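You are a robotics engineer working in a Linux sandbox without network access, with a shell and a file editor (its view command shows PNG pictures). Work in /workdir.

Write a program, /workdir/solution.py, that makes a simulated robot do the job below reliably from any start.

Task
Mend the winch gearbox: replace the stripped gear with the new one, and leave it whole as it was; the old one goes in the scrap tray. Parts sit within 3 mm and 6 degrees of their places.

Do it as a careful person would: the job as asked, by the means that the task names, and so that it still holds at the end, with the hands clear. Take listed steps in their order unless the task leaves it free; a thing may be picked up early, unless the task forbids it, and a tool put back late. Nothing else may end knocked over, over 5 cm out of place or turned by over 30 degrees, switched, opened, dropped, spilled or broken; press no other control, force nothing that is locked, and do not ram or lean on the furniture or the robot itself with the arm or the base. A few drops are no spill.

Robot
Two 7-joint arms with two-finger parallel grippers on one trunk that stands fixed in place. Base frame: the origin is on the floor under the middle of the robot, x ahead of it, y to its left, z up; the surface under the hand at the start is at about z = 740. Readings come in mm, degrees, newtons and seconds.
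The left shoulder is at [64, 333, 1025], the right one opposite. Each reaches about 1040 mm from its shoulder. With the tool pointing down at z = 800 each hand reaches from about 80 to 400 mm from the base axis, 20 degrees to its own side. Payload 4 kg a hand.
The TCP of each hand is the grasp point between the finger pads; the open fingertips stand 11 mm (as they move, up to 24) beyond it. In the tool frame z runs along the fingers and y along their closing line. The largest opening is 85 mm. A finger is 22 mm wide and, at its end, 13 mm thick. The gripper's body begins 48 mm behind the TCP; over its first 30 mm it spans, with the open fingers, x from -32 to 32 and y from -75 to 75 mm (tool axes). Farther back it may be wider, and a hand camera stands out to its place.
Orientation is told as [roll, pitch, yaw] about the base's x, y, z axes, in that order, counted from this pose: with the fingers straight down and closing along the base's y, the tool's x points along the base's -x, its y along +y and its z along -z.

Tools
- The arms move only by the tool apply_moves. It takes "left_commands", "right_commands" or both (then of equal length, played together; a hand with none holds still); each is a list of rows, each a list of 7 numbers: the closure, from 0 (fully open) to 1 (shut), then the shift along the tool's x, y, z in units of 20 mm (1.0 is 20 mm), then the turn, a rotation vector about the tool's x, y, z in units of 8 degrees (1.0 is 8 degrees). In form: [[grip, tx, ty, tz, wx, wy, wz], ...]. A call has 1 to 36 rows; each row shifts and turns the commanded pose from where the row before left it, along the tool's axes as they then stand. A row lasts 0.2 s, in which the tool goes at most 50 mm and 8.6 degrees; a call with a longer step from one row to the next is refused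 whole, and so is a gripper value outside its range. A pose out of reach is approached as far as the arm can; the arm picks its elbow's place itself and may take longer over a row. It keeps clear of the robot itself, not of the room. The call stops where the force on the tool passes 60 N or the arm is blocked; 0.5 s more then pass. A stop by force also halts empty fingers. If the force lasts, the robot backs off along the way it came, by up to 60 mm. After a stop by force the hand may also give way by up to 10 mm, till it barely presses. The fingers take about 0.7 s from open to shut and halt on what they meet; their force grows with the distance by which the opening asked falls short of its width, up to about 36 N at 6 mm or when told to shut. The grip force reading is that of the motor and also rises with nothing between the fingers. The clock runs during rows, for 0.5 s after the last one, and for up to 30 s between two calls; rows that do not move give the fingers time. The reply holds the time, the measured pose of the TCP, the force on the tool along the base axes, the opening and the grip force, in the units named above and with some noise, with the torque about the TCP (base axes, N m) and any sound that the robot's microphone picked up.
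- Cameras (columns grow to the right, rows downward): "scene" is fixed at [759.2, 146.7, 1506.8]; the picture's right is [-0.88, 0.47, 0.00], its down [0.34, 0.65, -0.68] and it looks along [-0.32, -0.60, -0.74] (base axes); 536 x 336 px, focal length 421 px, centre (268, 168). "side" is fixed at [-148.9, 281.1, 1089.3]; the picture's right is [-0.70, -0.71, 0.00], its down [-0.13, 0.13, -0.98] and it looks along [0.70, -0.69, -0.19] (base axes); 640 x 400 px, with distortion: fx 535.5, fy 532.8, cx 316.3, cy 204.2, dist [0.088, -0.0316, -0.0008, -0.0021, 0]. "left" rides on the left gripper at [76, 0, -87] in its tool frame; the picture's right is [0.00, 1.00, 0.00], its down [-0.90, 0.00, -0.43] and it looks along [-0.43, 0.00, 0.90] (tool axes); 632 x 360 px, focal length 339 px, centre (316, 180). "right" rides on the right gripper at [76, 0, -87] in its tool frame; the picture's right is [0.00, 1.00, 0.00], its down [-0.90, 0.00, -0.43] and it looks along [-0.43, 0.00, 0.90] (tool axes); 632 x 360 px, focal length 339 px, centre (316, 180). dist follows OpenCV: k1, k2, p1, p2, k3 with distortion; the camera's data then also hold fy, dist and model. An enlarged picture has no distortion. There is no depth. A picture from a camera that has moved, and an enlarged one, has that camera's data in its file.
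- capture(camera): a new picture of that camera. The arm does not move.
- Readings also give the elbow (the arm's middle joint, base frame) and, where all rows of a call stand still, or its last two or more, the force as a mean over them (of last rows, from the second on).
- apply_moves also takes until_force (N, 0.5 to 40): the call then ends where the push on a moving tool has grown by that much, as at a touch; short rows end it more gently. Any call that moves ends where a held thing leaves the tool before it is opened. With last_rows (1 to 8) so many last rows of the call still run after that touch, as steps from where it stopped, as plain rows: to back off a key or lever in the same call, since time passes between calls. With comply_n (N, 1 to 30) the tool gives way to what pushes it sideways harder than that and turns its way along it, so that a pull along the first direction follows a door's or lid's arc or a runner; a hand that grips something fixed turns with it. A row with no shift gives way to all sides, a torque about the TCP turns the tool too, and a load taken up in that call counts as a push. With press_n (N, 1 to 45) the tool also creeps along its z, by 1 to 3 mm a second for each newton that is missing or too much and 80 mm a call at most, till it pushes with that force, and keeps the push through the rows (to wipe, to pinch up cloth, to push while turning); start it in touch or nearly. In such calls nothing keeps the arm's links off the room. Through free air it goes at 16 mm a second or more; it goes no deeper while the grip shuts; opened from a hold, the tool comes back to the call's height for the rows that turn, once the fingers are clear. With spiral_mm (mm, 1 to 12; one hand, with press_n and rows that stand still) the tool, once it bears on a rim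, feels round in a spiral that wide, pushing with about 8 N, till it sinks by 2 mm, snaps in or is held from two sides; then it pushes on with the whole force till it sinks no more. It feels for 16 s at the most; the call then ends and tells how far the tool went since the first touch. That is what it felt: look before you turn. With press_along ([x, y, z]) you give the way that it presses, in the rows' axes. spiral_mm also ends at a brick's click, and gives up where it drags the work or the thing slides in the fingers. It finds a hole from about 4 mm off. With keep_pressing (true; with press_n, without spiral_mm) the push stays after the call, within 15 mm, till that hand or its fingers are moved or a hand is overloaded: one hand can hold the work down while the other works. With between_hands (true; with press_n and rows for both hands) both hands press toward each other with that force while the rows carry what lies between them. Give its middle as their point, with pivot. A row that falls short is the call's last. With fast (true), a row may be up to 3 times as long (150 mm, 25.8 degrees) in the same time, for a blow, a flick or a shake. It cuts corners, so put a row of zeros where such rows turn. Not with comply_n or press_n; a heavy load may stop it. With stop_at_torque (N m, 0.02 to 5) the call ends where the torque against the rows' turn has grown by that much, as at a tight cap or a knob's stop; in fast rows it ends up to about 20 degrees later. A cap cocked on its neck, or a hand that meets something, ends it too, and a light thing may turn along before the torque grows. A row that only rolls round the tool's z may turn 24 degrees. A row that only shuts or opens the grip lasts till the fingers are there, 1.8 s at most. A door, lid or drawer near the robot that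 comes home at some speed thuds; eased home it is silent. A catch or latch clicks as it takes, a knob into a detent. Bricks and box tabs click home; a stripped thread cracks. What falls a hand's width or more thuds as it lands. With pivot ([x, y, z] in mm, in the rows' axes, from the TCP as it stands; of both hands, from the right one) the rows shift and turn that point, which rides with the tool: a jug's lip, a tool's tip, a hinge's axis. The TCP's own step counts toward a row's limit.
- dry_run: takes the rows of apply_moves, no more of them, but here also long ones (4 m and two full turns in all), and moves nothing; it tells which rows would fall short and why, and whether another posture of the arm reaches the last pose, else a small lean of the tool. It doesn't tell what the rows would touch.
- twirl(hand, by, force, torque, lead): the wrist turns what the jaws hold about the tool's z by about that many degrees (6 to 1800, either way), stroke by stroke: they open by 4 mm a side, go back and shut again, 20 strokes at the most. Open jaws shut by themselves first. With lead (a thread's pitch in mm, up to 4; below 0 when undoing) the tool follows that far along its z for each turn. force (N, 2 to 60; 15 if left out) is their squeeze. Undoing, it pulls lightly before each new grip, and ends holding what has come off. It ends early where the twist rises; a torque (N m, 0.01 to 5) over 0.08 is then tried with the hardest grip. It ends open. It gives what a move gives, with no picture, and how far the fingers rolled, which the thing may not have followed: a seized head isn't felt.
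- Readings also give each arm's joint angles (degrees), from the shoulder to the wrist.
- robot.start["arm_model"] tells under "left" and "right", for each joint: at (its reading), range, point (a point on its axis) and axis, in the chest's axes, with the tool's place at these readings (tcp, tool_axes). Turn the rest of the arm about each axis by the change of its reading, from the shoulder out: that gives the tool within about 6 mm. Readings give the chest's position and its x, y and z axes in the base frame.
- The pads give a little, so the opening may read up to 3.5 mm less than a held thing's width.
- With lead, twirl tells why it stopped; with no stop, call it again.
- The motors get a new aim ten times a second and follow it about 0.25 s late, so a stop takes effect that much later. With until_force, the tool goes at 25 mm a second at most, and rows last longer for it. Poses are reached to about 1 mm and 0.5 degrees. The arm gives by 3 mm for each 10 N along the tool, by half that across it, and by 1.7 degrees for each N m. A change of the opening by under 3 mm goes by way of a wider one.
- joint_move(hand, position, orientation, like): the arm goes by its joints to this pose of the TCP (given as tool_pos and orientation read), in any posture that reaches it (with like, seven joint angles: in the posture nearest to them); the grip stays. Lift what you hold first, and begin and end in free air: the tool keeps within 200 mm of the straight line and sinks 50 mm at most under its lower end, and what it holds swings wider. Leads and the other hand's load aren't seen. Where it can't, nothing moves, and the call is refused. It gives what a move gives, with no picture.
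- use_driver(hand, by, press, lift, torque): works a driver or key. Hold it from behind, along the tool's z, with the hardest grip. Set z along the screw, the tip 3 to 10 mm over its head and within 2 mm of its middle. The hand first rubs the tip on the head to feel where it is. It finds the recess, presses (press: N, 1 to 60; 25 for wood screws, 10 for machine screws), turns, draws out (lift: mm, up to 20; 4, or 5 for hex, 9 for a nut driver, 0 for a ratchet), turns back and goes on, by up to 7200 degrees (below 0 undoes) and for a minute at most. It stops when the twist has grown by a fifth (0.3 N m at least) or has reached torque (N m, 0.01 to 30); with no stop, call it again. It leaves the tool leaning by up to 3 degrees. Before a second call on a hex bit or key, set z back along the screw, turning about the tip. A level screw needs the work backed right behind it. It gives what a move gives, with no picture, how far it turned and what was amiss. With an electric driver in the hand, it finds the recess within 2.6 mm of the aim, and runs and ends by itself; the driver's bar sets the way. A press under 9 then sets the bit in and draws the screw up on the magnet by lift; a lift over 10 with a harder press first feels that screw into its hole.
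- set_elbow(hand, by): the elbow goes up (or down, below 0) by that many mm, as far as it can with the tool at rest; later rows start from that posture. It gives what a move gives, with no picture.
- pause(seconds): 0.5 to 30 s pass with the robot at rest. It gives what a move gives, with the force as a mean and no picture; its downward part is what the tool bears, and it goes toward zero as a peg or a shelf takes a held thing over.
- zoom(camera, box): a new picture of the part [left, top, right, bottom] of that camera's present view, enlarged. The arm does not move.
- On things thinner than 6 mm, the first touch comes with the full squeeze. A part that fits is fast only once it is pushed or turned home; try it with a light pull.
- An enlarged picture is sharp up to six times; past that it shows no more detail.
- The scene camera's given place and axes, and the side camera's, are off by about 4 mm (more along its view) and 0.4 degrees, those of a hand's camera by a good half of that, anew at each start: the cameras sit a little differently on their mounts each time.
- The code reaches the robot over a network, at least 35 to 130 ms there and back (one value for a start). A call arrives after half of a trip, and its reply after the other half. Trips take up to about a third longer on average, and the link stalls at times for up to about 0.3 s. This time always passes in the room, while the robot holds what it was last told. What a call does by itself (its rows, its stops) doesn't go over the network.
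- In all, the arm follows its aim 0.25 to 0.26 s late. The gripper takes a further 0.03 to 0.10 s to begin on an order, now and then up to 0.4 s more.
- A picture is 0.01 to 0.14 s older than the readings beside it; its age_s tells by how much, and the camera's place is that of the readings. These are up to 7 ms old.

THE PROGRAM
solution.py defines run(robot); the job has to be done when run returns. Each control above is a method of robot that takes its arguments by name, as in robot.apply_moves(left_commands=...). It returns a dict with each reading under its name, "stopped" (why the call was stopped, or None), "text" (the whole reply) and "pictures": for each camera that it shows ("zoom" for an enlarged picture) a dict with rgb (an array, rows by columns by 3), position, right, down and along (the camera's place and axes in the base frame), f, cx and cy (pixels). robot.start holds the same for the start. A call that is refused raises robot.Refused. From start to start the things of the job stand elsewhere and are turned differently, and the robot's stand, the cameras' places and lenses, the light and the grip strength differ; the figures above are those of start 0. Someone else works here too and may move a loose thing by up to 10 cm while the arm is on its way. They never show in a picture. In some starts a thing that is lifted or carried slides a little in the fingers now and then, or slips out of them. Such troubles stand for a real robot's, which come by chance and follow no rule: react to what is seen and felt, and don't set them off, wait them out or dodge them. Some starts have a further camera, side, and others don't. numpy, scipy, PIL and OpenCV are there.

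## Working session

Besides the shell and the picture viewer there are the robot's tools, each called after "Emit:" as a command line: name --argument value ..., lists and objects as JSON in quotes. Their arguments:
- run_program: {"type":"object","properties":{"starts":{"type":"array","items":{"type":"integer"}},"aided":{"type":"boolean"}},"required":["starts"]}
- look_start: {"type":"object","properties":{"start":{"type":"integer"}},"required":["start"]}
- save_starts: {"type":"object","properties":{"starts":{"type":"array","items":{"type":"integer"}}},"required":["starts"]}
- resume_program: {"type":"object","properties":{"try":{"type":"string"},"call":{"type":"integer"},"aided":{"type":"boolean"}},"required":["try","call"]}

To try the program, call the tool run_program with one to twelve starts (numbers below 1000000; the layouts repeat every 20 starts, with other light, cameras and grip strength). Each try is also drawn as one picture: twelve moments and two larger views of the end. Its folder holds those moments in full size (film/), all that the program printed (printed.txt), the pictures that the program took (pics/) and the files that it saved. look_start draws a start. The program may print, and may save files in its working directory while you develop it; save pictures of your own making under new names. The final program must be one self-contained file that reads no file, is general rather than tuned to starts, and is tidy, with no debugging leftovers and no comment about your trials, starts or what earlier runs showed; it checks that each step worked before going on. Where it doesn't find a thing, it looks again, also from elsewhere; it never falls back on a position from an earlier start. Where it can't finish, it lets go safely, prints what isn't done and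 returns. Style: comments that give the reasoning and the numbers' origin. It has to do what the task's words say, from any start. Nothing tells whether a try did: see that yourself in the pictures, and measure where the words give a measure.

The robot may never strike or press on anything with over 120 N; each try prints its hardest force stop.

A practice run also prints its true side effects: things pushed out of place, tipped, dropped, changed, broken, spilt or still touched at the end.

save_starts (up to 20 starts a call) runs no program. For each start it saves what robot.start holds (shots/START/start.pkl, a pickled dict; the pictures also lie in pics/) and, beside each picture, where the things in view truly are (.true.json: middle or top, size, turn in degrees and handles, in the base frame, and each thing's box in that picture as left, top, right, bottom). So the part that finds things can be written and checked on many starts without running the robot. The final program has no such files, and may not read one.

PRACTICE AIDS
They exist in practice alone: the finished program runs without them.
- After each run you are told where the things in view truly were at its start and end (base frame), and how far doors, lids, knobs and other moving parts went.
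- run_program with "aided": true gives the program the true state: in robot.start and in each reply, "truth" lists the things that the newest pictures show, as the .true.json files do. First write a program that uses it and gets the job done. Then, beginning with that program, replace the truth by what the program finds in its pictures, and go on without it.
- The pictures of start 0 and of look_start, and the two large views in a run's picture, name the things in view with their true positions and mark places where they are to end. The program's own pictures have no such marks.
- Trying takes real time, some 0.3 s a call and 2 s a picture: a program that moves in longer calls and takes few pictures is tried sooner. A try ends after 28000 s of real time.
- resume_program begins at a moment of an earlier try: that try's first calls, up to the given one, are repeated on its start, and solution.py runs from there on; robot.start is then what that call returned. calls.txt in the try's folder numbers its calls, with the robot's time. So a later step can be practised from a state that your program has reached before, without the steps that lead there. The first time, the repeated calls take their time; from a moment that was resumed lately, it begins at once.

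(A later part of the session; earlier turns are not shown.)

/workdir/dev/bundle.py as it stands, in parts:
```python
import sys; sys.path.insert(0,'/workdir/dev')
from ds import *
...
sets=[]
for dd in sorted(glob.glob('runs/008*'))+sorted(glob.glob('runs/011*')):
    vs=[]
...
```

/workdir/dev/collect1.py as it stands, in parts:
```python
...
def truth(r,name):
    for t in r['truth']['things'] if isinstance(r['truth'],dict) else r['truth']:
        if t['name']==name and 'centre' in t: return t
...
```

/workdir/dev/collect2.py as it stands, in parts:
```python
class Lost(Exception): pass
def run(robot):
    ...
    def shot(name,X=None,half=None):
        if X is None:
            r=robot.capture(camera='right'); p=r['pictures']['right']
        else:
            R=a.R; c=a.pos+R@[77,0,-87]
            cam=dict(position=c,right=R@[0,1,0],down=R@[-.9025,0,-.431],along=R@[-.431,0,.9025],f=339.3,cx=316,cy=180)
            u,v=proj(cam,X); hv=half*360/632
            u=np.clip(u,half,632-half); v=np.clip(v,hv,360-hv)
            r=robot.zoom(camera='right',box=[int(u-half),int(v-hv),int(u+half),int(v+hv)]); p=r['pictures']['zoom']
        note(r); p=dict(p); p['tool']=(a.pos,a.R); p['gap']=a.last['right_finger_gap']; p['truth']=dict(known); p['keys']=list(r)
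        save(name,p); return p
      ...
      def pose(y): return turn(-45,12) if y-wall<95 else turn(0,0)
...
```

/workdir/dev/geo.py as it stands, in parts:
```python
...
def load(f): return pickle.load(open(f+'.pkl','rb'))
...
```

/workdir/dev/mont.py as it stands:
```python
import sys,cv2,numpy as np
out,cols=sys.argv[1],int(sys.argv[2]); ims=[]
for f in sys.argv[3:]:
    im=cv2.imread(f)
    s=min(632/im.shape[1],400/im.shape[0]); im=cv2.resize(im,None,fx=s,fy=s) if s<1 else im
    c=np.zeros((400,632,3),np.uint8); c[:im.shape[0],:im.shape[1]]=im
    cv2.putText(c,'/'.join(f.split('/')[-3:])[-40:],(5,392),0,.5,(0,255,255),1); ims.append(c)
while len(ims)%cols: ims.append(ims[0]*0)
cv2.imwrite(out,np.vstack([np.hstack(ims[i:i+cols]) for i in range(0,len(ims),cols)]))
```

```bash
cd /workdir; cat runs/012_start12/log.txt
```

```text
0 [ 2.   0.9 -0.8] [0.0, 0.0, 0.1]
1 [ 0.  -0.2 -0.8] [0.0, 0.0, 0.0]
2 [ 0.1  0.2 -0.2] [0.0, 0.0, 0.0]
3 [-0.5  0.4  0.5] [0.0, 0.0, 0.1]
4 [0.4 0.6 0.4] [0.0, 0.0, 0.0]
5 [0.2 0.3 1. ] [0.0, 0.0, 0.1]
6 [-0.1  0.5  0.4] [0.0, 0.0, 0.1]
7 [0.1 0.2 1.2] [0.0, 0.0, 0.1]
8 [-0.4 -0.7  1.3] [0.0, 0.0, 0.0]
9 [-0.   0.5  0.9] [0.0, 0.0, 0.0]
10 [ 0.1 -0.5  1.7] [0.0, 0.0, 0.0]
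11 [-0.9  0.6  0.6] [0.0, 0.0, 0.1]
12 [-1.   0.7  0.8] [0.0, 0.0, 0.1]
13 [-0.1 -0.1  0.7] [0.0, 0.0, 0.1]
14 [-0.2 -0.5  1. ] [0.0, 0.0, 0.1]
15 [-0.4  0.1  0.8] [0.0, 0.0, 0.1]
16 [ 1.   0.5 -0.9] [0.0, 0.0, 0.1]
17 [-0.9  1.  -0.1] [0.0, 0.0, 0.1]
18 [0.6 0.8 0.5] [0.0, 0.0, 0.0]
19 [0.9 0.4 1.1] [0.0, 0.0, 0.0]
20 [0.4 1.1 0.6] [0.0, 0.0, 0.1]
21 [-0.3  0.6  1.2] [0.0, 0.0, 0.0]
22 [-0.3  0.1  1.3] [0.0, 0.0, 0.0]
23 [ 0.3 -0.1  0.2] [0.0, 0.0, 0.0]
24 [-0.1 -1.4  3.3] [0.0, 0.0, 0.1]
25 [-0.8 -1.2  1.8] [0.0, 0.0, 0.1]
26 [-0.1 -0.5  0.2] [0.0, 0.0, 0.1]
27 [-0.6  0.2  0.5] [0.0, 0.0, 0.1]
28 [-1.2 -0.4  1.2] [0.0, 0.0, 0.1]
29 [ 0.2 -0.4  1.3] [0.0, 0.0, 0.1]
30 [-0.6 -1.1  1.5] [0.0, -0.1, 0.0]
31 [-0.5 -0.1  0.2] [0.0, 0.0, 0.0]
32 [ 1.7 -0.9 -0.1] [0.0, 0.0, 0.0]
33 [1.  0.1 0.5] [0.0, 0.0, 0.1]
34 [ 0.4  0.1 -0.1] [0.0, 0.0, 0.1]
35 [-0.7  0.3 -0.1] [0.0, 0.0, 0.0]
36 [-1.4  0.4  0.4] [0.0, 0.0, 0.1]
37 [-1.2  0.8  1.1] [0.0, 0.0, 0.1]
38 [-1.1 -0.6  0.8] [0.0, 0.0, 0.1]
39 [-0.8 -1.2  1. ] [0.0, 0.0, 0.0]
30 [ 538.  -442.3  898.6] [0.0, 0.1, 30.0] [297.5, -323.6, 1372.6] [2.9, 34.0, 25.7, 90.8, -16.4, 59.0, -122.5]
60 [ 538.8 -442.6  900.7] [-0.3, 0.0, 60.1] [289.6, -346.9, 1378.3] [-2.8, 32.7, 16.4, 90.8, -10.3, 57.7, -97.7]
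90 [ 537.6 -442.4  899.6] [0.2, -0.2, 89.8] [286.6, -367.4, 1376.8] [-7.8, 32.7, 8.9, 90.3, -5.9, 57.7, -71.7]
120 [ 538.1 -442.   899.3] [-0.1, 0.0, 120.1] [280.4, -383.5, 1380.6] [-12.4, 32.5, 1.5, 90.3, -1.0, 57.1, -45.6]
150 [ 538.5 -441.1  901.2] [-0.1, 0.1, 149.8] [274.3, -398.7, 1380.2] [-17.0, 32.7, -5.8, 89.9, 3.7, 57.4, -20.1]
180 [ 537.1 -442.3  899.6] [0.1, -0.2, -179.8] [273.7, -421.2, 1376.7] [-21.7, 33.5, -13.3, 89.8, 8.7, 57.8, 6.1]
210 [ 538.3 -441.8  900.3] [0.0, 0.1, -150.0] [271.3, -442.2, 1372.1] [-27.2, 34.7, -22.1, 89.5, 14.4, 58.6, 31.1]
240 [ 538.  -441.3  899.1] [0.2, 0.1, -120.0] [267.5, -465.2, 1367.0] [-31.5, 36.1, -29.5, 89.7, 19.7, 59.2, 56.6]
270 [ 537.9 -443.5  900.6] [0.0, -0.1, -90.2] [262.8, -482.5, 1359.4] [-35.7, 38.0, -36.9, 89.1, 25.0, 61.4, 82.4]
300 [ 537.7 -441.   899.1] [-0.4, 0.2, -59.7] [266.2, -505.6, 1345.9] [-39.1, 40.6, -44.2, 88.6, 30.5, 63.8, 108.2]
[-100, -60, 60] [ 538.3 -500.9  858.8] [-0.3, -11.9, -90.0] [288.8, -474.6, 1351.4] [-30.7, 40.3, -29.2, 92.5, 37.5, 55.8, 74.8]
[96, -60, 60] [ 733.4 -501.9  862.8] [0.1, -11.9, -90.1] [421.5, -444.1, 1210.3] [-16.2, 64.5, -26.4, 37.1, 35.9, 81.7, 88.7]
[-260, -60, 60] [ 378.3 -504.9  858.2] [0.1, -11.9, -90.1] [182.3, -451.1, 1406.9] [-42.6, 24.8, -30.1, 122.1, 38.9, 39.5, 73.9]
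```

```bash
cd /workdir; grep -a -A3 -E "^(-60|90|270) " runs/012_start12/printed.txt | cut -c1-420 | head -5; ls runs/012_start12/film; python - <<'E'
import pickle,numpy as np
s=pickle.load(open(f'shots/0/start.pkl','rb'))
m=s['arm_model']['right']
for k in m: print(k,m[k])
E
python dev/mont.py /tmp/m1.png 2 runs/012_start12/film/$(ls runs/012_start12/film | sed -n 3p) runs/012_start12/film/$(ls runs/012_start12/film | sed -n 12p) shots/0/pics/*scene.png shots/0/pics/*side.png
```

```text
-60 {'stopped': None, 'text': 'every row is in reach', 'every row is in reach': '', 'truth': [{'name': 'new gear', 'centre': [734.0, -514.0, 751.0], 'size': [38.0, 38.0, 22.0], 'yaw': -86.0, 'tilt': 0, 'foot_top_z': [740.0, 762.0]}, {'name': 'gearbox cover', 'centre': [638.0, -442.0, 800.0], 'size': [128.0, 58.0, 44.0], 'yaw': -90.0, 'tilt': 0, 'foot_top_z': [778.0, 822.0], 'handles': [[638.0, -442.0, 815.0]]}, {'nam
90 {'stopped': None, 'text': 'every row is in reach', 'every row is in reach': '', 'truth': [{'name': 'new gear', 'centre': [734.0, -514.0, 751.0], 'size': [38.0, 38.0, 22.0], 'yaw': -86.0, 'tilt': 0, 'foot_top_z': [740.0, 762.0]}, {'name': 'gearbox cover', 'centre': [638.0, -442.0, 800.0], 'size': [128.0, 58.0, 44.0], 'yaw': -90.0, 'tilt': 0, 'foot_top_z': [778.0, 822.0], 'handles': [[638.0, -442.0, 815.0]]}, {'name
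270 {'stopped': None, 'text': 'every row is in reach', 'every row is in reach': '', 'truth': [{'name': 'new gear', 'centre': [734.0, -514.0, 751.0], 'size': [38.0, 38.0, 22.0], 'yaw': -86.0, 'tilt': 0, 'foot_top_z': [740.0, 762.0]}, {'name': 'gearbox cover', 'centre': [638.0, -442.0, 800.0], 'size': [128.0, 58.0, 44.0], 'yaw': -90.0, 'tilt': 0, 'foot_top_z': [778.0, 822.0], 'handles': [[638.0, -442.0, 815.0]]}, {'nam
330 {'stopped': None, 'text': 'every row is in reach', 'every row is in reach': '', 'truth': [{'name': 'new gear', 'centre': [734.0, -514.0, 751.0], 'size': [38.0, 38.0, 22.0], 'yaw': -86.0, 'tilt': 0, 'foot_top_z': [740.0, 762.0]}, {'name': 'gearbox cover', 'centre': [638.0, -442.0, 800.0], 'size': [128.0, 58.0, 44.0], 'yaw': -90.0, 'tilt': 0, 'foot_top_z': [778.0, 822.0], 'handles': [[638.0, -442.0, 815.0]]}, {'nam
00_0s.png
01_6s.png
02_16s.png
03_21s.png
04_27s.png
05_33s.png
06_43s.png
07_50s.png
08_56s.png
09_62s.png
10_76s.png
11_76s.png
at [-43.79, -4.69, -14.29, 109.05, -1.19, 75.49, -150.16]
range [[-175.0, 175.0], [-126.0, 126.0], [-175.0, 175.0], [2.0, 145.0], [-175.0, 175.0], [-117.0, 117.0], [-175.0, 175.0]]
point [[60.0, -330.0, -128.4], [56.3, -333.9, 0.0], [39.5, -326.6, 209.7], [30.2, -309.1, 419.2], [208.4, -404.0, 366.9], [297.4, -454.9, 340.4], [297.5, -454.7, 172.9]]
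axis [[0.0, 0.0, 1.0], [0.6921, 0.7218, 0.0], [0.059, -0.0566, -0.9967], [0.493, 0.8698, -0.0202], [-0.8397, 0.4818, 0.2504], [0.4976, 0.8674, 0.0], [0.0, 0.0001, 1.0]]
slides [False, False, False, False, False, False, False]
tcp [297.5, -454.8, 30.9]
tool_axes [[-1.0, 0.0001, 0.0], [0.0001, 1.0, -0.0001], [0.0, -0.0001, -1.0]]
```

View /tmp/m1.png

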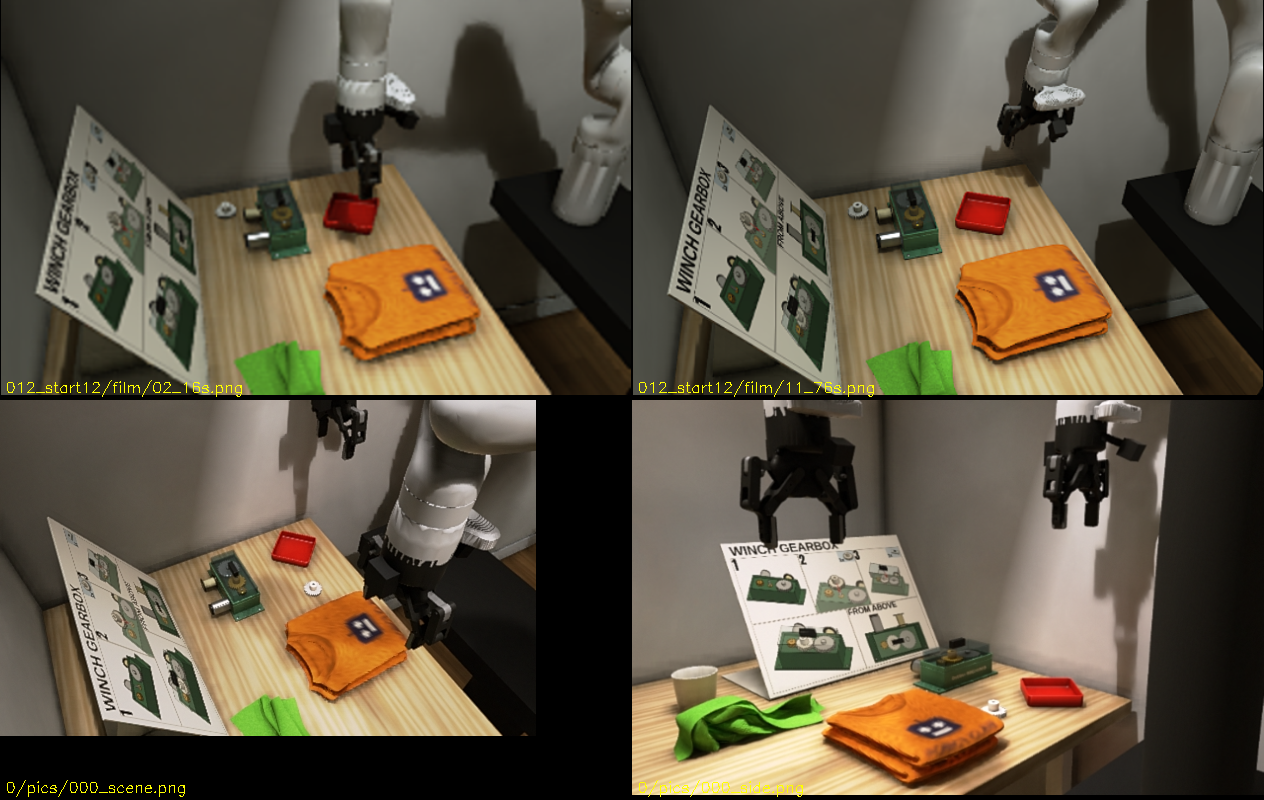

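```bash
cd /workdir; cat > dev/p1.py <<'E'
"""Mend the winch gearbox with the right arm and its hand camera.

The cover is parked on the table, the stripped gear goes in the scrap tray, the new gear goes on the
shaft and the cover goes back. Parts are found by fitting their outlines to pictures. Every step is
checked by sight or touch and is repeated from a fresh look if a part has moved or slipped.
Lengths are in mm, angles in degrees, forces in newtons.
"""
from collections import namedtuple

import cv2
import numpy as np
from scipy.ndimage import distance_transform_edt, gaussian_filter1d, maximum_filter
from scipy.spatial.transform import Rotation

# ---------------------------------------------------------------- the parts
# Sizes were measured from hand camera pictures. Each part has its origin under its middle, z up, and
# y along its length.

TABLE_Z = 740.0          # from the task; only a first guess, the calibration measures it
Teeth = namedtuple("Teeth", "count root tip foot head")    # radii, then half widths of a tooth
BIG_TEETH = Teeth(32, 23.0, 26.0, 1.39, 0.77)
PINION_TEETH = Teeth(12, 7.5, 10.5, 1.23, 0.83)
GEAR_TEETH = Teeth(26, 18.0, 21.0, 1.37, 0.78)             # the stripped gear and the new one
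DISC_TOP, HUB_TOP, HUB_RADIUS, BORE_RADIUS = 8.0, 22.0, 8.95, 3.3

BIG_AT, PINION_AT = (0, -30.0, 47.0), (0, 42.5, 48.0)      # middles of their top faces, in the gearbox
GEAR_SEAT, COVER_SEAT = (0, 14.0, 39.0), (0, 0, 38.0)
SHAFT_TOP = 57.5
RIM = (32.9, 67.85, 46.0)                                  # half width, half length, height

COVER = (28.85, 63.8, 0.0, 27.8)                           # half width, half length, foot, top
HANDLE = (5.2, 17.5, 28.5, 43.7)
TRAY_HALF, TRAY_FLOOR, TRAY_TOP = 47.5, 4.0, 22.0

X, Y, UP = np.eye(3)


# ---------------------------------------------------------------- geometry

def rotation(vector):
    """The matrix of a rotation vector given in degrees."""
    return cv2.Rodrigues(np.radians(np.asarray(vector, float)))[0]


def turn_between(a, b):
    """The rotation vector, in the axes of a, that turns the axes a into b."""
    return Rotation.from_matrix(a.T @ b).as_rotvec(degrees=True)


def unit(v):
    return v / (np.linalg.norm(v, axis=-1, keepdims=True) + 1e-12)


def wrap(angle, period=360.0):
    return (angle + period / 2) % period - period / 2


class Pose:
    """An origin t and axes R (columns). `a @ b` places b, a pose or points, that is given in a."""

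    def __init__(self, t=(0, 0, 0), R=None):
        self.t = np.array(t, float)
        self.R = np.eye(3) if R is None else R

    def __matmul__(self, other):
        if isinstance(other, Pose):
            return Pose(self @ other.t, self.R @ other.R)
        return np.asarray(other, float) @ self.R.T + self.t

    @property
    def inv(self):
        return Pose(-self.R.T @ self.t, self.R.T)

    @property
    def yaw(self):
        """The turn about the vertical that is left when the z axis is set plumb the shortest way."""
        R = self.R if self.R[2, 2] > 0 else self.R * [-1, 1, -1]
        return np.degrees(np.arctan2(R[1, 0] - R[0, 1], R[0, 0] + R[1, 1]))

    @property
    def tilt(self):
        return np.degrees(np.arccos(np.clip(self.R[2, 2], -1, 1)))

    def moved(self, shift=(0, 0, 0), turn=(0, 0, 0)):
        """Shifted along and turned about its own axes."""
        return self @ Pose(shift, rotation(turn))

    def shifted(self, shift):
        """Shifted along the outer axes."""
        return Pose(self.t + shift, self.R)

    def varied(self, change, axes):
        """Shifted by change[:3] along the given axes, and turned by change[3:] about them."""
        return Pose(self.t + axes @ change[:3], rotation(axes @ change[3:6]) @ self.R)


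def upright(position, yaw=0.0):
    return Pose(position, rotation(UP * yaw))


# ---------------------------------------------------------------- outlines
# An outline is an array of [point, tangent] samples. Which edges show depends on where the eye is.

def lines(ends, spacing=4.0):
    """Samples on straight edges, kept off the corners, which are rounded."""
    samples = []
    for a, b in np.asarray(ends, float):
        count = max(2, int(np.linalg.norm(b - a) / spacing))
        points = a + np.arange(1, count + 1)[:, None] / (count + 1) * (b - a)
        samples.append(np.stack([points, np.tile(unit(b - a), (count, 1))], 1))
    return np.concatenate(samples)


def circle(radius, z, count):
    spokes = np.array([rotation(UP * 360 * k / count).T for k in range(count)])
    return np.stack([radius * spokes[:, 0] + z * UP, spokes[:, 1]], 1)


def rectangle(half_x, half_y, z):
    corners = np.array([[-half_x, -half_y, z], [-half_x, half_y, z], [half_x, half_y, z], [half_x, -half_y, z]])
    return np.stack([corners, np.roll(corners, -1, 0)], 1)


def block(size, eye=None):
    """The ends of a block's edges: all twelve, or those that make its silhouette for an eye."""
    low, high = np.array([-size[0], -size[1], size[2]]), np.array([size[0], size[1], size[3]])
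    ends = []
    for i, j in ((0, 1), (1, 2), (2, 0)):
        for a in (low, high):
            for b in (low, high):
                edge = np.array([low, high])
                edge[:, i], edge[:, j] = a[i], b[j]
                outward = np.sign(edge[0] - (low + high) / 2)
                if eye is None or np.prod(((eye - edge[0]) * outward)[[i, j]]) < 0:
                    ends.append(edge)
    return np.array(ends)


def tooth_ring(teeth, z=0.0):
    """Tips, roots and flanks of all the teeth, one of which points along x."""
    between = rotation(UP * 180 / teeth.count)
    foot, head = np.array([teeth.root, teeth.foot, z]), np.array([teeth.tip, teeth.head, z])
    tooth = [[head * [1, 0, 1], Y], [between @ (foot * [1, 0, 1]), between @ Y]]
    tooth += [[(foot + along * (head - foot)) * [1, side, 1], unit(head - foot) * [1, side, 1]]
              for side in (-1, 1) for along in (0.35, 0.7)]
    return np.concatenate([np.array(tooth) @ rotation(UP * 360 * k / teeth.count).T for k in range(teeth.count)])


BIG_RING, PINION_RING = tooth_ring(BIG_TEETH), tooth_ring(PINION_TEETH)
GEAR_FACE = tooth_ring(GEAR_TEETH, DISC_TOP)
GEAR_UNDERSIDE = np.concatenate([tooth_ring(GEAR_TEETH), circle(BORE_RADIUS, 0, 16)])
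HUB_END = np.concatenate([circle(HUB_RADIUS, HUB_TOP, 36), circle(BORE_RADIUS, HUB_TOP, 16)])
RIM_EDGE = lines(rectangle(*RIM))
TRAY_EDGE = lines(rectangle(TRAY_HALF, TRAY_HALF, TRAY_TOP), 8.0)


def gear_outline(eye):
    if eye[2] < DISC_TOP / 2:
        return GEAR_UNDERSIDE
    rays = eye - GEAR_FACE[:, 0]
    heights = np.linspace(0, HUB_TOP - DISC_TOP, 5)[:, None, None]
    passing = GEAR_FACE[:, 0] + heights * rays / np.maximum(rays[:, 2:], 1)
    past_hub = np.linalg.norm(passing[..., :2], axis=-1).min(0) > HUB_RADIUS + 1
    return np.concatenate([GEAR_FACE[past_hub], HUB_END])


def cover_outline(eye):
    """The cover is translucent, so the edges of its top show from any side."""
    ends = np.concatenate([block(COVER, eye), rectangle(COVER[0], COVER[1], COVER[3])])
    ends = np.unique(np.sort(ends, axis=1), axis=0)
    return np.concatenate([lines(ends), lines(block(HANDLE, eye), 2.0)])


# ---------------------------------------------------------------- pictures

def fingertip(gap):
    """How far the fingertips stand beyond the TCP: they swing forward as they shut."""
    return np.interp(gap, [17, 32, 53, 85], [24.3, 23.3, 20.3, 11.0])


def finger_blocks(gap):
    """Corners, in the tool's axes, of blocks that enclose the fingers and their linkages."""
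    tip, pad = fingertip(gap), gap / 2 - 0.5

    def section(half_x, thickness, z):
        return [[x, y, z] for x in (-half_x, half_x) for y in (pad, pad + thickness)]

    blocks = [section(11.5, 9, tip) + section(12, 18, tip - 38),
              section(14, 18, tip - 32) + section(20, 40, tip - 55) + section(20, 45, -48)]
    return [np.array(corners) * [1, side, 1] for corners in blocks for side in (-1, 1)]


class View:
    """A picture of the hand camera, with where the camera was and which pixels the fingers leave clear."""

    def __init__(self, picture, tool, gap, mount):
        self.rgb = picture["rgb"].astype(np.float32)
        self.f = picture["f"]
        self.centre = np.array([picture["cx"], picture["cy"]]) - 0.5      # pixel centres lie at halves
        self.tool, self.camera = tool, tool @ mount
        self.clear = ~self.covered([tool @ corners for corners in finger_blocks(gap)])

    def project(self, points, camera=None):
        p = (camera or self.camera).inv @ points
        return self.f * p[..., :2] / np.maximum(p[..., 2:], 1.0) + self.centre

    def back_project(self, pixels, z):
        """Where the rays through these pixels meet the level z."""
        slopes = (np.asarray(pixels, float) - self.centre) / self.f
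        rays = np.concatenate([slopes, np.ones_like(slopes[..., :1])], -1) @ self.camera.R.T
        return self.camera.t + rays * (z - self.camera.t[2]) / np.minimum(rays[..., 2:], -0.1)

    def scale(self, point):
        """Pixels per mm at a point."""
        return self.f / max((self.camera.inv @ point)[2], 1.0)

    def covered(self, bodies):
        """The pixels that these convex bodies, given by their corners, cover."""
        mask = np.zeros(self.rgb.shape[:2], np.uint8)
        for corners in bodies:
            pixels = np.clip(self.project(corners), -1e4, 1e4).round().astype(np.int32)
            cv2.fillConvexPoly(mask, cv2.convexHull(pixels), 1)
        return mask > 0

    def shows(self, pixels):
        return sample(self.clear.astype(np.float32), pixels) > 0.99


def sample(image, pixels):
    """The image at an array of (column, row) places; zero outside it."""
    places = np.asarray(pixels, np.float32).reshape(len(pixels), -1, 2)
    return cv2.remap(image, places, None, cv2.INTER_LINEAR).reshape(pixels.shape[:-1] + image.shape[2:])


def blur(image, sigma):
    return cv2.GaussianBlur(image, (0, 0), sigma).reshape(image.shape)


def plane_grid(half, step):
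    x, y = (np.arange(-round(h / step), round(h / step) + 1) * step for h in half)
    return np.stack(np.broadcast_arrays(x[:, None], y[None, :], 0.0), -1)


def peaks(values, apart, count):
    """Indices of the highest local maxima, the highest first."""
    found = np.argwhere((values == maximum_filter(values, apart)) & (values > 0))
    return sorted(map(tuple, found), key=lambda at: -values[at])[:count]


def find_rings(view, plane, half, teeth, count=1, step=0.5):
    """Rings of these teeth on a plane, within `half` of its origin: a list of (clarity, pose).

    The picture is laid on the plane and correlated with a wave that runs round a circle once per
    tooth. The size of the reply tells a ring whatever its colour, and the angle where its teeth point.
    """
    grid = plane_grid(np.broadcast_to(half, 2) + teeth.tip + 2, step)
    pixels = view.project(plane @ grid)
    level = np.log(sample(view.rgb, pixels) + 12)
    seen = view.shows(pixels).astype(np.float32)[..., None]
    detail = seen * (level - blur(level * seen, 1.5 / step) / (blur(seen, 1.5 / step) + 1e-3))
    detail /= np.sqrt(blur((detail ** 2).mean(2, keepdims=True), 2 / step) + 0.03 ** 2)   # 3 % is grain
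    offsets = plane_grid([teeth.tip + 1] * 2, step) @ [1, 1j, 0]
    band = np.exp(-((np.abs(offsets) - (teeth.root + teeth.tip) / 2) / 1.35) ** 4)
    wave = band * np.exp(1j * teeth.count * np.angle(offsets)) / band.sum()
    reply = cv2.filter2D(detail, -1, wave.real) + 1j * cv2.filter2D(detail, -1, wave.imag)
    clarity = np.sqrt((np.abs(reply) ** 2).mean(2)) * (np.abs(grid[..., :2]) <= half).all(-1)
    return [(clarity[at], plane.moved(grid[at], UP * np.angle(reply[at].sum(), deg=True) / teeth.count))
            for at in peaks(clarity, int(teeth.tip / step), count)]


def find_edges(view, pixels, normals, reach):
    """For each pixel the offset along its normal to the likeliest edge, and that edge's strength, 0 to 1."""
    steps = np.arange(-reach - 2, reach + 2.1, 0.5)
    beside = np.array([-1, 0, 1])[:, None] * (normals[:, ::-1] * [1, -1])[:, None, None]
    patch = sample(view.rgb, pixels[:, None, None] + steps[:, None, None] * normals[:, None, None] + beside)
    patch /= patch.mean(axis=(1, 2, 3), keepdims=True) + 12          # contrast, so that shade matters little
    across = 2 * gaussian_filter1d(patch.mean(2), 1.5, axis=1, order=1, mode="nearest")
    along = gaussian_filter1d(patch[:, :, 2] - patch[:, :, 0], 1.5, axis=1, mode="nearest") / 2
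    slope = np.sqrt((across ** 2).mean(2))
    net = np.maximum(slope ** 2 - (along ** 2).mean(2), 0)           # an edge that crosses ours counts nothing
    strength = net / (net + 0.025 ** 2)
    merit = strength * net ** 0.15 * np.exp(-(steps / reach) ** 2) * (slope == maximum_filter(slope, (1, 3)))
    rows, best = np.arange(len(pixels)), merit[:, 4:-4].argmax(1) + 4
    before, at, after = slope[rows, best - 1], slope[rows, best], slope[rows, best + 1]
    offset = steps[best] + np.clip((after - before) / (4 * (2 * at - before - after) + 1e-9), -0.5, 0.5)
    return offset, strength[rows, best] * (merit[rows, best] > 0)


def fit(views, scene, sigma, reaches):
    """Adjust the unknowns of a scene till its outlines lie on the pictures' edges.

    scene(x, view) gives the camera and a list of (outline function, pose). The unknowns x start at
    zero and are expected within sigma of it. Each round looks for edges within one of the reaches.
    Returns x and the support: the share of the visible outline that has an edge on it.
    """
    sigma = np.asarray(sigma, float)
    x, free = np.zeros(len(sigma)), np.flatnonzero(sigma)
    for reach in reaches:
        hessian, pull = np.diag(sigma[free] ** -2), -x[free] / sigma[free] ** 2
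        backed = visible = 0
        for view in views:
            camera, parts = scene(x, view)
            outlines = [outline(pose.inv @ camera.t) for outline, pose in parts]

            def pixels_at(x, ahead=0.0):
                camera, parts = scene(x, view)
                points = [pose @ (o[:, 0] + ahead * o[:, 1]) for o, (_, pose) in zip(outlines, parts)]
                return view.project(np.concatenate(points), camera)

            pixels = pixels_at(x)
            normals = unit(pixels_at(x, 0.1) - pixels)[:, ::-1] * [1, -1]
            span = max(2.0, reach * view.scale(parts[0][1].t))
            offset, strength = find_edges(view, pixels, normals, span)
            shown = view.shows(pixels + span * normals) & view.shows(pixels - span * normals)
            weight = shown * strength / (1 + (3 * offset / span) ** 2)
            backed, visible = backed + weight.sum(), visible + shown.sum()
            slopes = np.array([((pixels_at(x + 1e-3 * e) - pixels) * normals).sum(1) / 1e-3
                               for e in np.eye(len(x))[free]])
            weight = weight / span ** 2           # neighbouring samples err alike, so each is trusted little
            hessian, pull = hessian + slopes * weight @ slopes.T, pull + slopes @ (weight * offset)
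        x[free] += np.linalg.solve(hessian, pull)
    return x, backed / max(visible, 30 * len(views))


def refine(views, outline, pose, sigma, reaches, axes=np.eye(3)):
    """Fit one part, shifting it along and turning it about the given axes: (support, pose)."""
    x, support = fit(views, lambda x, view: (view.camera, [(outline, pose.varied(x, axes))]), sigma, reaches)
    return support, pose.varied(x, axes)
E
cat > dev/ds.py <<'E'
import sys,pickle,glob,os,time
sys.path.insert(0,'/workdir/dev')
from p1 import *
NOM=Pose([75.6,0,-87], Rotation.from_matrix(np.column_stack([[0,1,0],[-.9025,0,-.431],[-.431,0,.9025]])).as_matrix())
MOUNTS=pickle.load(open('/workdir/dev/mounts.pkl','rb'))
def loadv(f,cal=True):
    p=pickle.load(open(f+'.pkl','rb')); d=os.path.dirname(f)
    if 'mount' in p: mount=Pose(*p['mount'])
    else:
        m=MOUNTS.get(d,np.zeros(6))*cal; mount=NOM.moved(m[:3],m[3:])
    v=View(p,Pose(*p['tool']),p['gap'],mount); v.truth=p.get('truth'); v.name=f; v.gap=p['gap']; return v
def startv(i):
    s=pickle.load(open(f'/workdir/shots/{i}/start.pkl','rb')); p=s['pictures']['right']
    v=View(p,Pose(s['right_tool_pos'],np.diag([-1.,1,-1])),85,NOM)
    import json
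    v.truth={}
    for f in glob.glob(f'/workdir/shots/{i}/pics/*.true.json'):
        for t in json.load(open(f))['things']:
            if 'centre' in t: v.truth[t['name']]=t
    v.name=f'start{i}'; return v
def T(v,n): return np.array(v.truth[n]['centre'])
def draw(v,pts=(),col=(0,255,0),im=None,sc=1.5,gain=1.4):
    if im is None:
        im=np.clip(255*(v.rgb[:,:,::-1]/255)**(1/gain),0,255).astype(np.uint8).copy()
        im=cv2.resize(im,None,fx=sc,fy=sc,interpolation=cv2.INTER_CUBIC)
        cs,_=cv2.findContours(cv2.resize((~v.clear).astype(np.uint8),None,fx=sc,fy=sc),cv2.RETR_LIST,cv2.CHAIN_APPROX_SIMPLE); cv2.drawContours(im,cs,-1,(255,0,0),1)
        cv2.putText(im,v.name[-30:],(5,14),0,.45,(0,255,255),1)
    if len(pts):
      for u in (v.project(pts)+0.5)*sc-0.5:
        if np.abs(u).max()<5000: cv2.circle(im,tuple((u*16).round().astype(int)),16,col,-1,cv2.LINE_AA,4)
    return im
def drawp(v,outline,pose,**k): return draw(v,pose@outline(pose.inv@v.camera.t)[:,0],**k)
def mont(ims,cols,out='/tmp/m1.png'):
    ims=list(ims)
    while len(ims)%cols: ims.append(ims[0]*0)
    cv2.imwrite(out,np.vstack([np.hstack(ims[i:i+cols]) for i in range(0,len(ims),cols)]))
DIRS=sorted(glob.glob('runs/008*'))+sorted(glob.glob('runs/011*'))
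E
cat > /tmp/t.py <<'E'
import sys; sys.path.insert(0,'/workdir/dev')
from ds import *
vs=[startv(i) for i in range(20)]+[loadv(d+'/svA',False) for d in DIRS]
for v in vs:
    out=v.name[-14:]
    for nm,teeth,z,off in [('gearbox cover',BIG_TEETH,787,[0,-30,0]),('new gear',GEAR_TEETH,748,[0,0,0])]:
        if nm not in v.truth: continue
        t=time.time(); c=v.back_project([316,200],z)
        r=find_rings(v,Pose(c),(230,330),teeth,5,0.8); P=T(v,nm)+off
        vis=v.shows(v.project(P[None]))[0]
        k=[i for i,(s,p) in enumerate(r) if np.linalg.norm((p.t-P)[:2])<12]
        out+=' | vis %d rank %s %s %.1fs'%(vis,k,np.round([float(s) for s,p in r[:3]],2),time.time()-t)
    print(out)
E
python /tmp/t.py
```

```text
start0 | vis 1 rank [0] [0.23 0.15 0.13] 0.7s | vis 1 rank [0] [0.49 0.12 0.1 ] 0.6s
start1 | vis 0 rank [] [0.14 0.14 0.14] 0.6s | vis 1 rank [0] [0.49 0.15 0.14] 0.6s
start2 | vis 1 rank [0] [0.44 0.2  0.16] 0.6s | vis 1 rank [0] [0.6  0.16 0.16] 0.6s
start3 | vis 1 rank [0] [0.52 0.21 0.17] 0.6s | vis 1 rank [0] [0.53 0.18 0.17] 0.6s
start4 | vis 1 rank [0] [0.72 0.23 0.22] 0.6s | vis 1 rank [0] [0.71 0.31 0.28] 0.7s
start5 | vis 1 rank [] [0.13 0.12 0.12] 0.6s | vis 1 rank [0] [0.23 0.13 0.13] 0.5s
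start6 | vis 1 rank [0] [0.29 0.13 0.12] 0.6s | vis 1 rank [0] [0.49 0.09 0.09] 0.6s
start7 | vis 1 rank [0] [0.58 0.19 0.16] 0.6s | vis 1 rank [0] [0.7  0.19 0.18] 0.6s
start8 | vis 1 rank [0] [0.63 0.24 0.18] 0.6s | vis 1 rank [0] [0.84 0.24 0.22] 0.6s
start9 | vis 1 rank [0] [0.51 0.19 0.14] 0.6s | vis 1 rank [0] [0.58 0.17 0.16] 0.6s
start10 | vis 1 rank [0] [0.51 0.19 0.15] 0.6s | vis 1 rank [0] [0.74 0.17 0.16] 0.6s
start11 | vis 1 rank [0] [0.51 0.22 0.17] 0.8s | vis 1 rank [0] [0.58 0.16 0.16] 0.7s
start12 | vis 1 rank [0] [0.3  0.13 0.11] 0.6s | vis 1 rank [0] [0.14 0.11 0.11] 0.6s
start13 | vis 1 rank [] [0.15 0.15 0.14] 0.6s | vis 1 rank [0] [0.45 0.16 0.16] 0.6s
start14 | vis 1 rank [0] [0.47 0.18 0.14] 0.6s | vis 1 rank [0] [0.59 0.18 0.13] 0.6s
start15 | vis 1 rank [0] [0.47 0.17 0.15] 0.6s | vis 1 rank [0] [0.72 0.17 0.12] 0.7s
start16 | vis 1 rank [0] [0.58 0.23 0.2 ] 0.6s | vis 1 rank [0] [0.8  0.21 0.17] 0.6s
start17 | vis 1 rank [0] [0.49 0.19 0.17] 0.6s | vis 1 rank [0] [0.8  0.21 0.19] 0.7s
start18 | vis 1 rank [0] [0.39 0.2  0.18] 0.7s | vis 1 rank [0] [0.74 0.14 0.13] 0.6s
start19 | vis 1 rank [0] [0.53 0.19 0.17] 0.6s | vis 1 rank [0] [0.81 0.16 0.16] 0.6s
008_start0/svA | vis 1 rank [0] [0.25 0.13 0.12] 0.6s | vis 1 rank [0] [0.48 0.13 0.11] 0.7s
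008_start1/svA | vis 1 rank [0] [0.37 0.18 0.16] 0.6s | vis 1 rank [0] [0.66 0.15 0.14] 0.6s
08_start14/svA | vis 1 rank [0] [0.31 0.14 0.14] 0.6s | vis 1 rank [0] [0.4  0.11 0.11] 0.6s
1_start102/svA | vis 1 rank [0] [0.54 0.25 0.19] 0.6s | vis 1 rank [0] [0.74 0.19 0.19] 0.6s
1_start103/svA | vis 1 rank [0] [0.45 0.27 0.17] 0.6s | vis 1 rank [0] [0.67 0.19 0.17] 0.6s
1_start104/svA | vis 1 rank [0] [0.36 0.16 0.13] 0.6s | vis 1 rank [0] [0.51 0.13 0.12] 0.6s
1_start105/svA | vis 1 rank [0] [0.3  0.16 0.12] 0.6s | vis 1 rank [0] [0.59 0.14 0.12] 0.6s
1_start106/svA | vis 1 rank [0] [0.36 0.18 0.15] 0.6s | vis 1 rank [0] [0.52 0.16 0.13] 0.6s
1_start107/svA | vis 1 rank [0] [0.26 0.14 0.12] 0.6s | vis 1 rank [0] [0.59 0.14 0.12] 0.6s
1_start108/svA | vis 1 rank [0] [0.41 0.18 0.14] 0.6s | vis 1 rank [0] [0.76 0.16 0.15] 0.6s
1_start109/svA | vis 1 rank [0] [0.57 0.25 0.19] 0.6s | vis 1 rank [0] [0.7  0.21 0.2 ] 0.6s
1_start110/svA | vis 1 rank [0] [0.55 0.23 0.2 ] 0.6s | vis 1 rank [0] [0.76 0.2  0.19] 0.6s
1_start111/svA | vis 1 rank [0] [0.54 0.23 0.2 ] 0.6s | vis 1 rank [0] [0.66 0.22 0.2 ] 0.6s
1_start112/svA | vis 1 rank [0] [0.4  0.23 0.17] 0.6s | vis 1 rank [0] [0.43 0.17 0.16] 0.6s
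1_start113/svA | vis 1 rank [0] [0.4  0.19 0.15] 0.6s | vis 1 rank [0] [0.64 0.17 0.16] 0.6s
```

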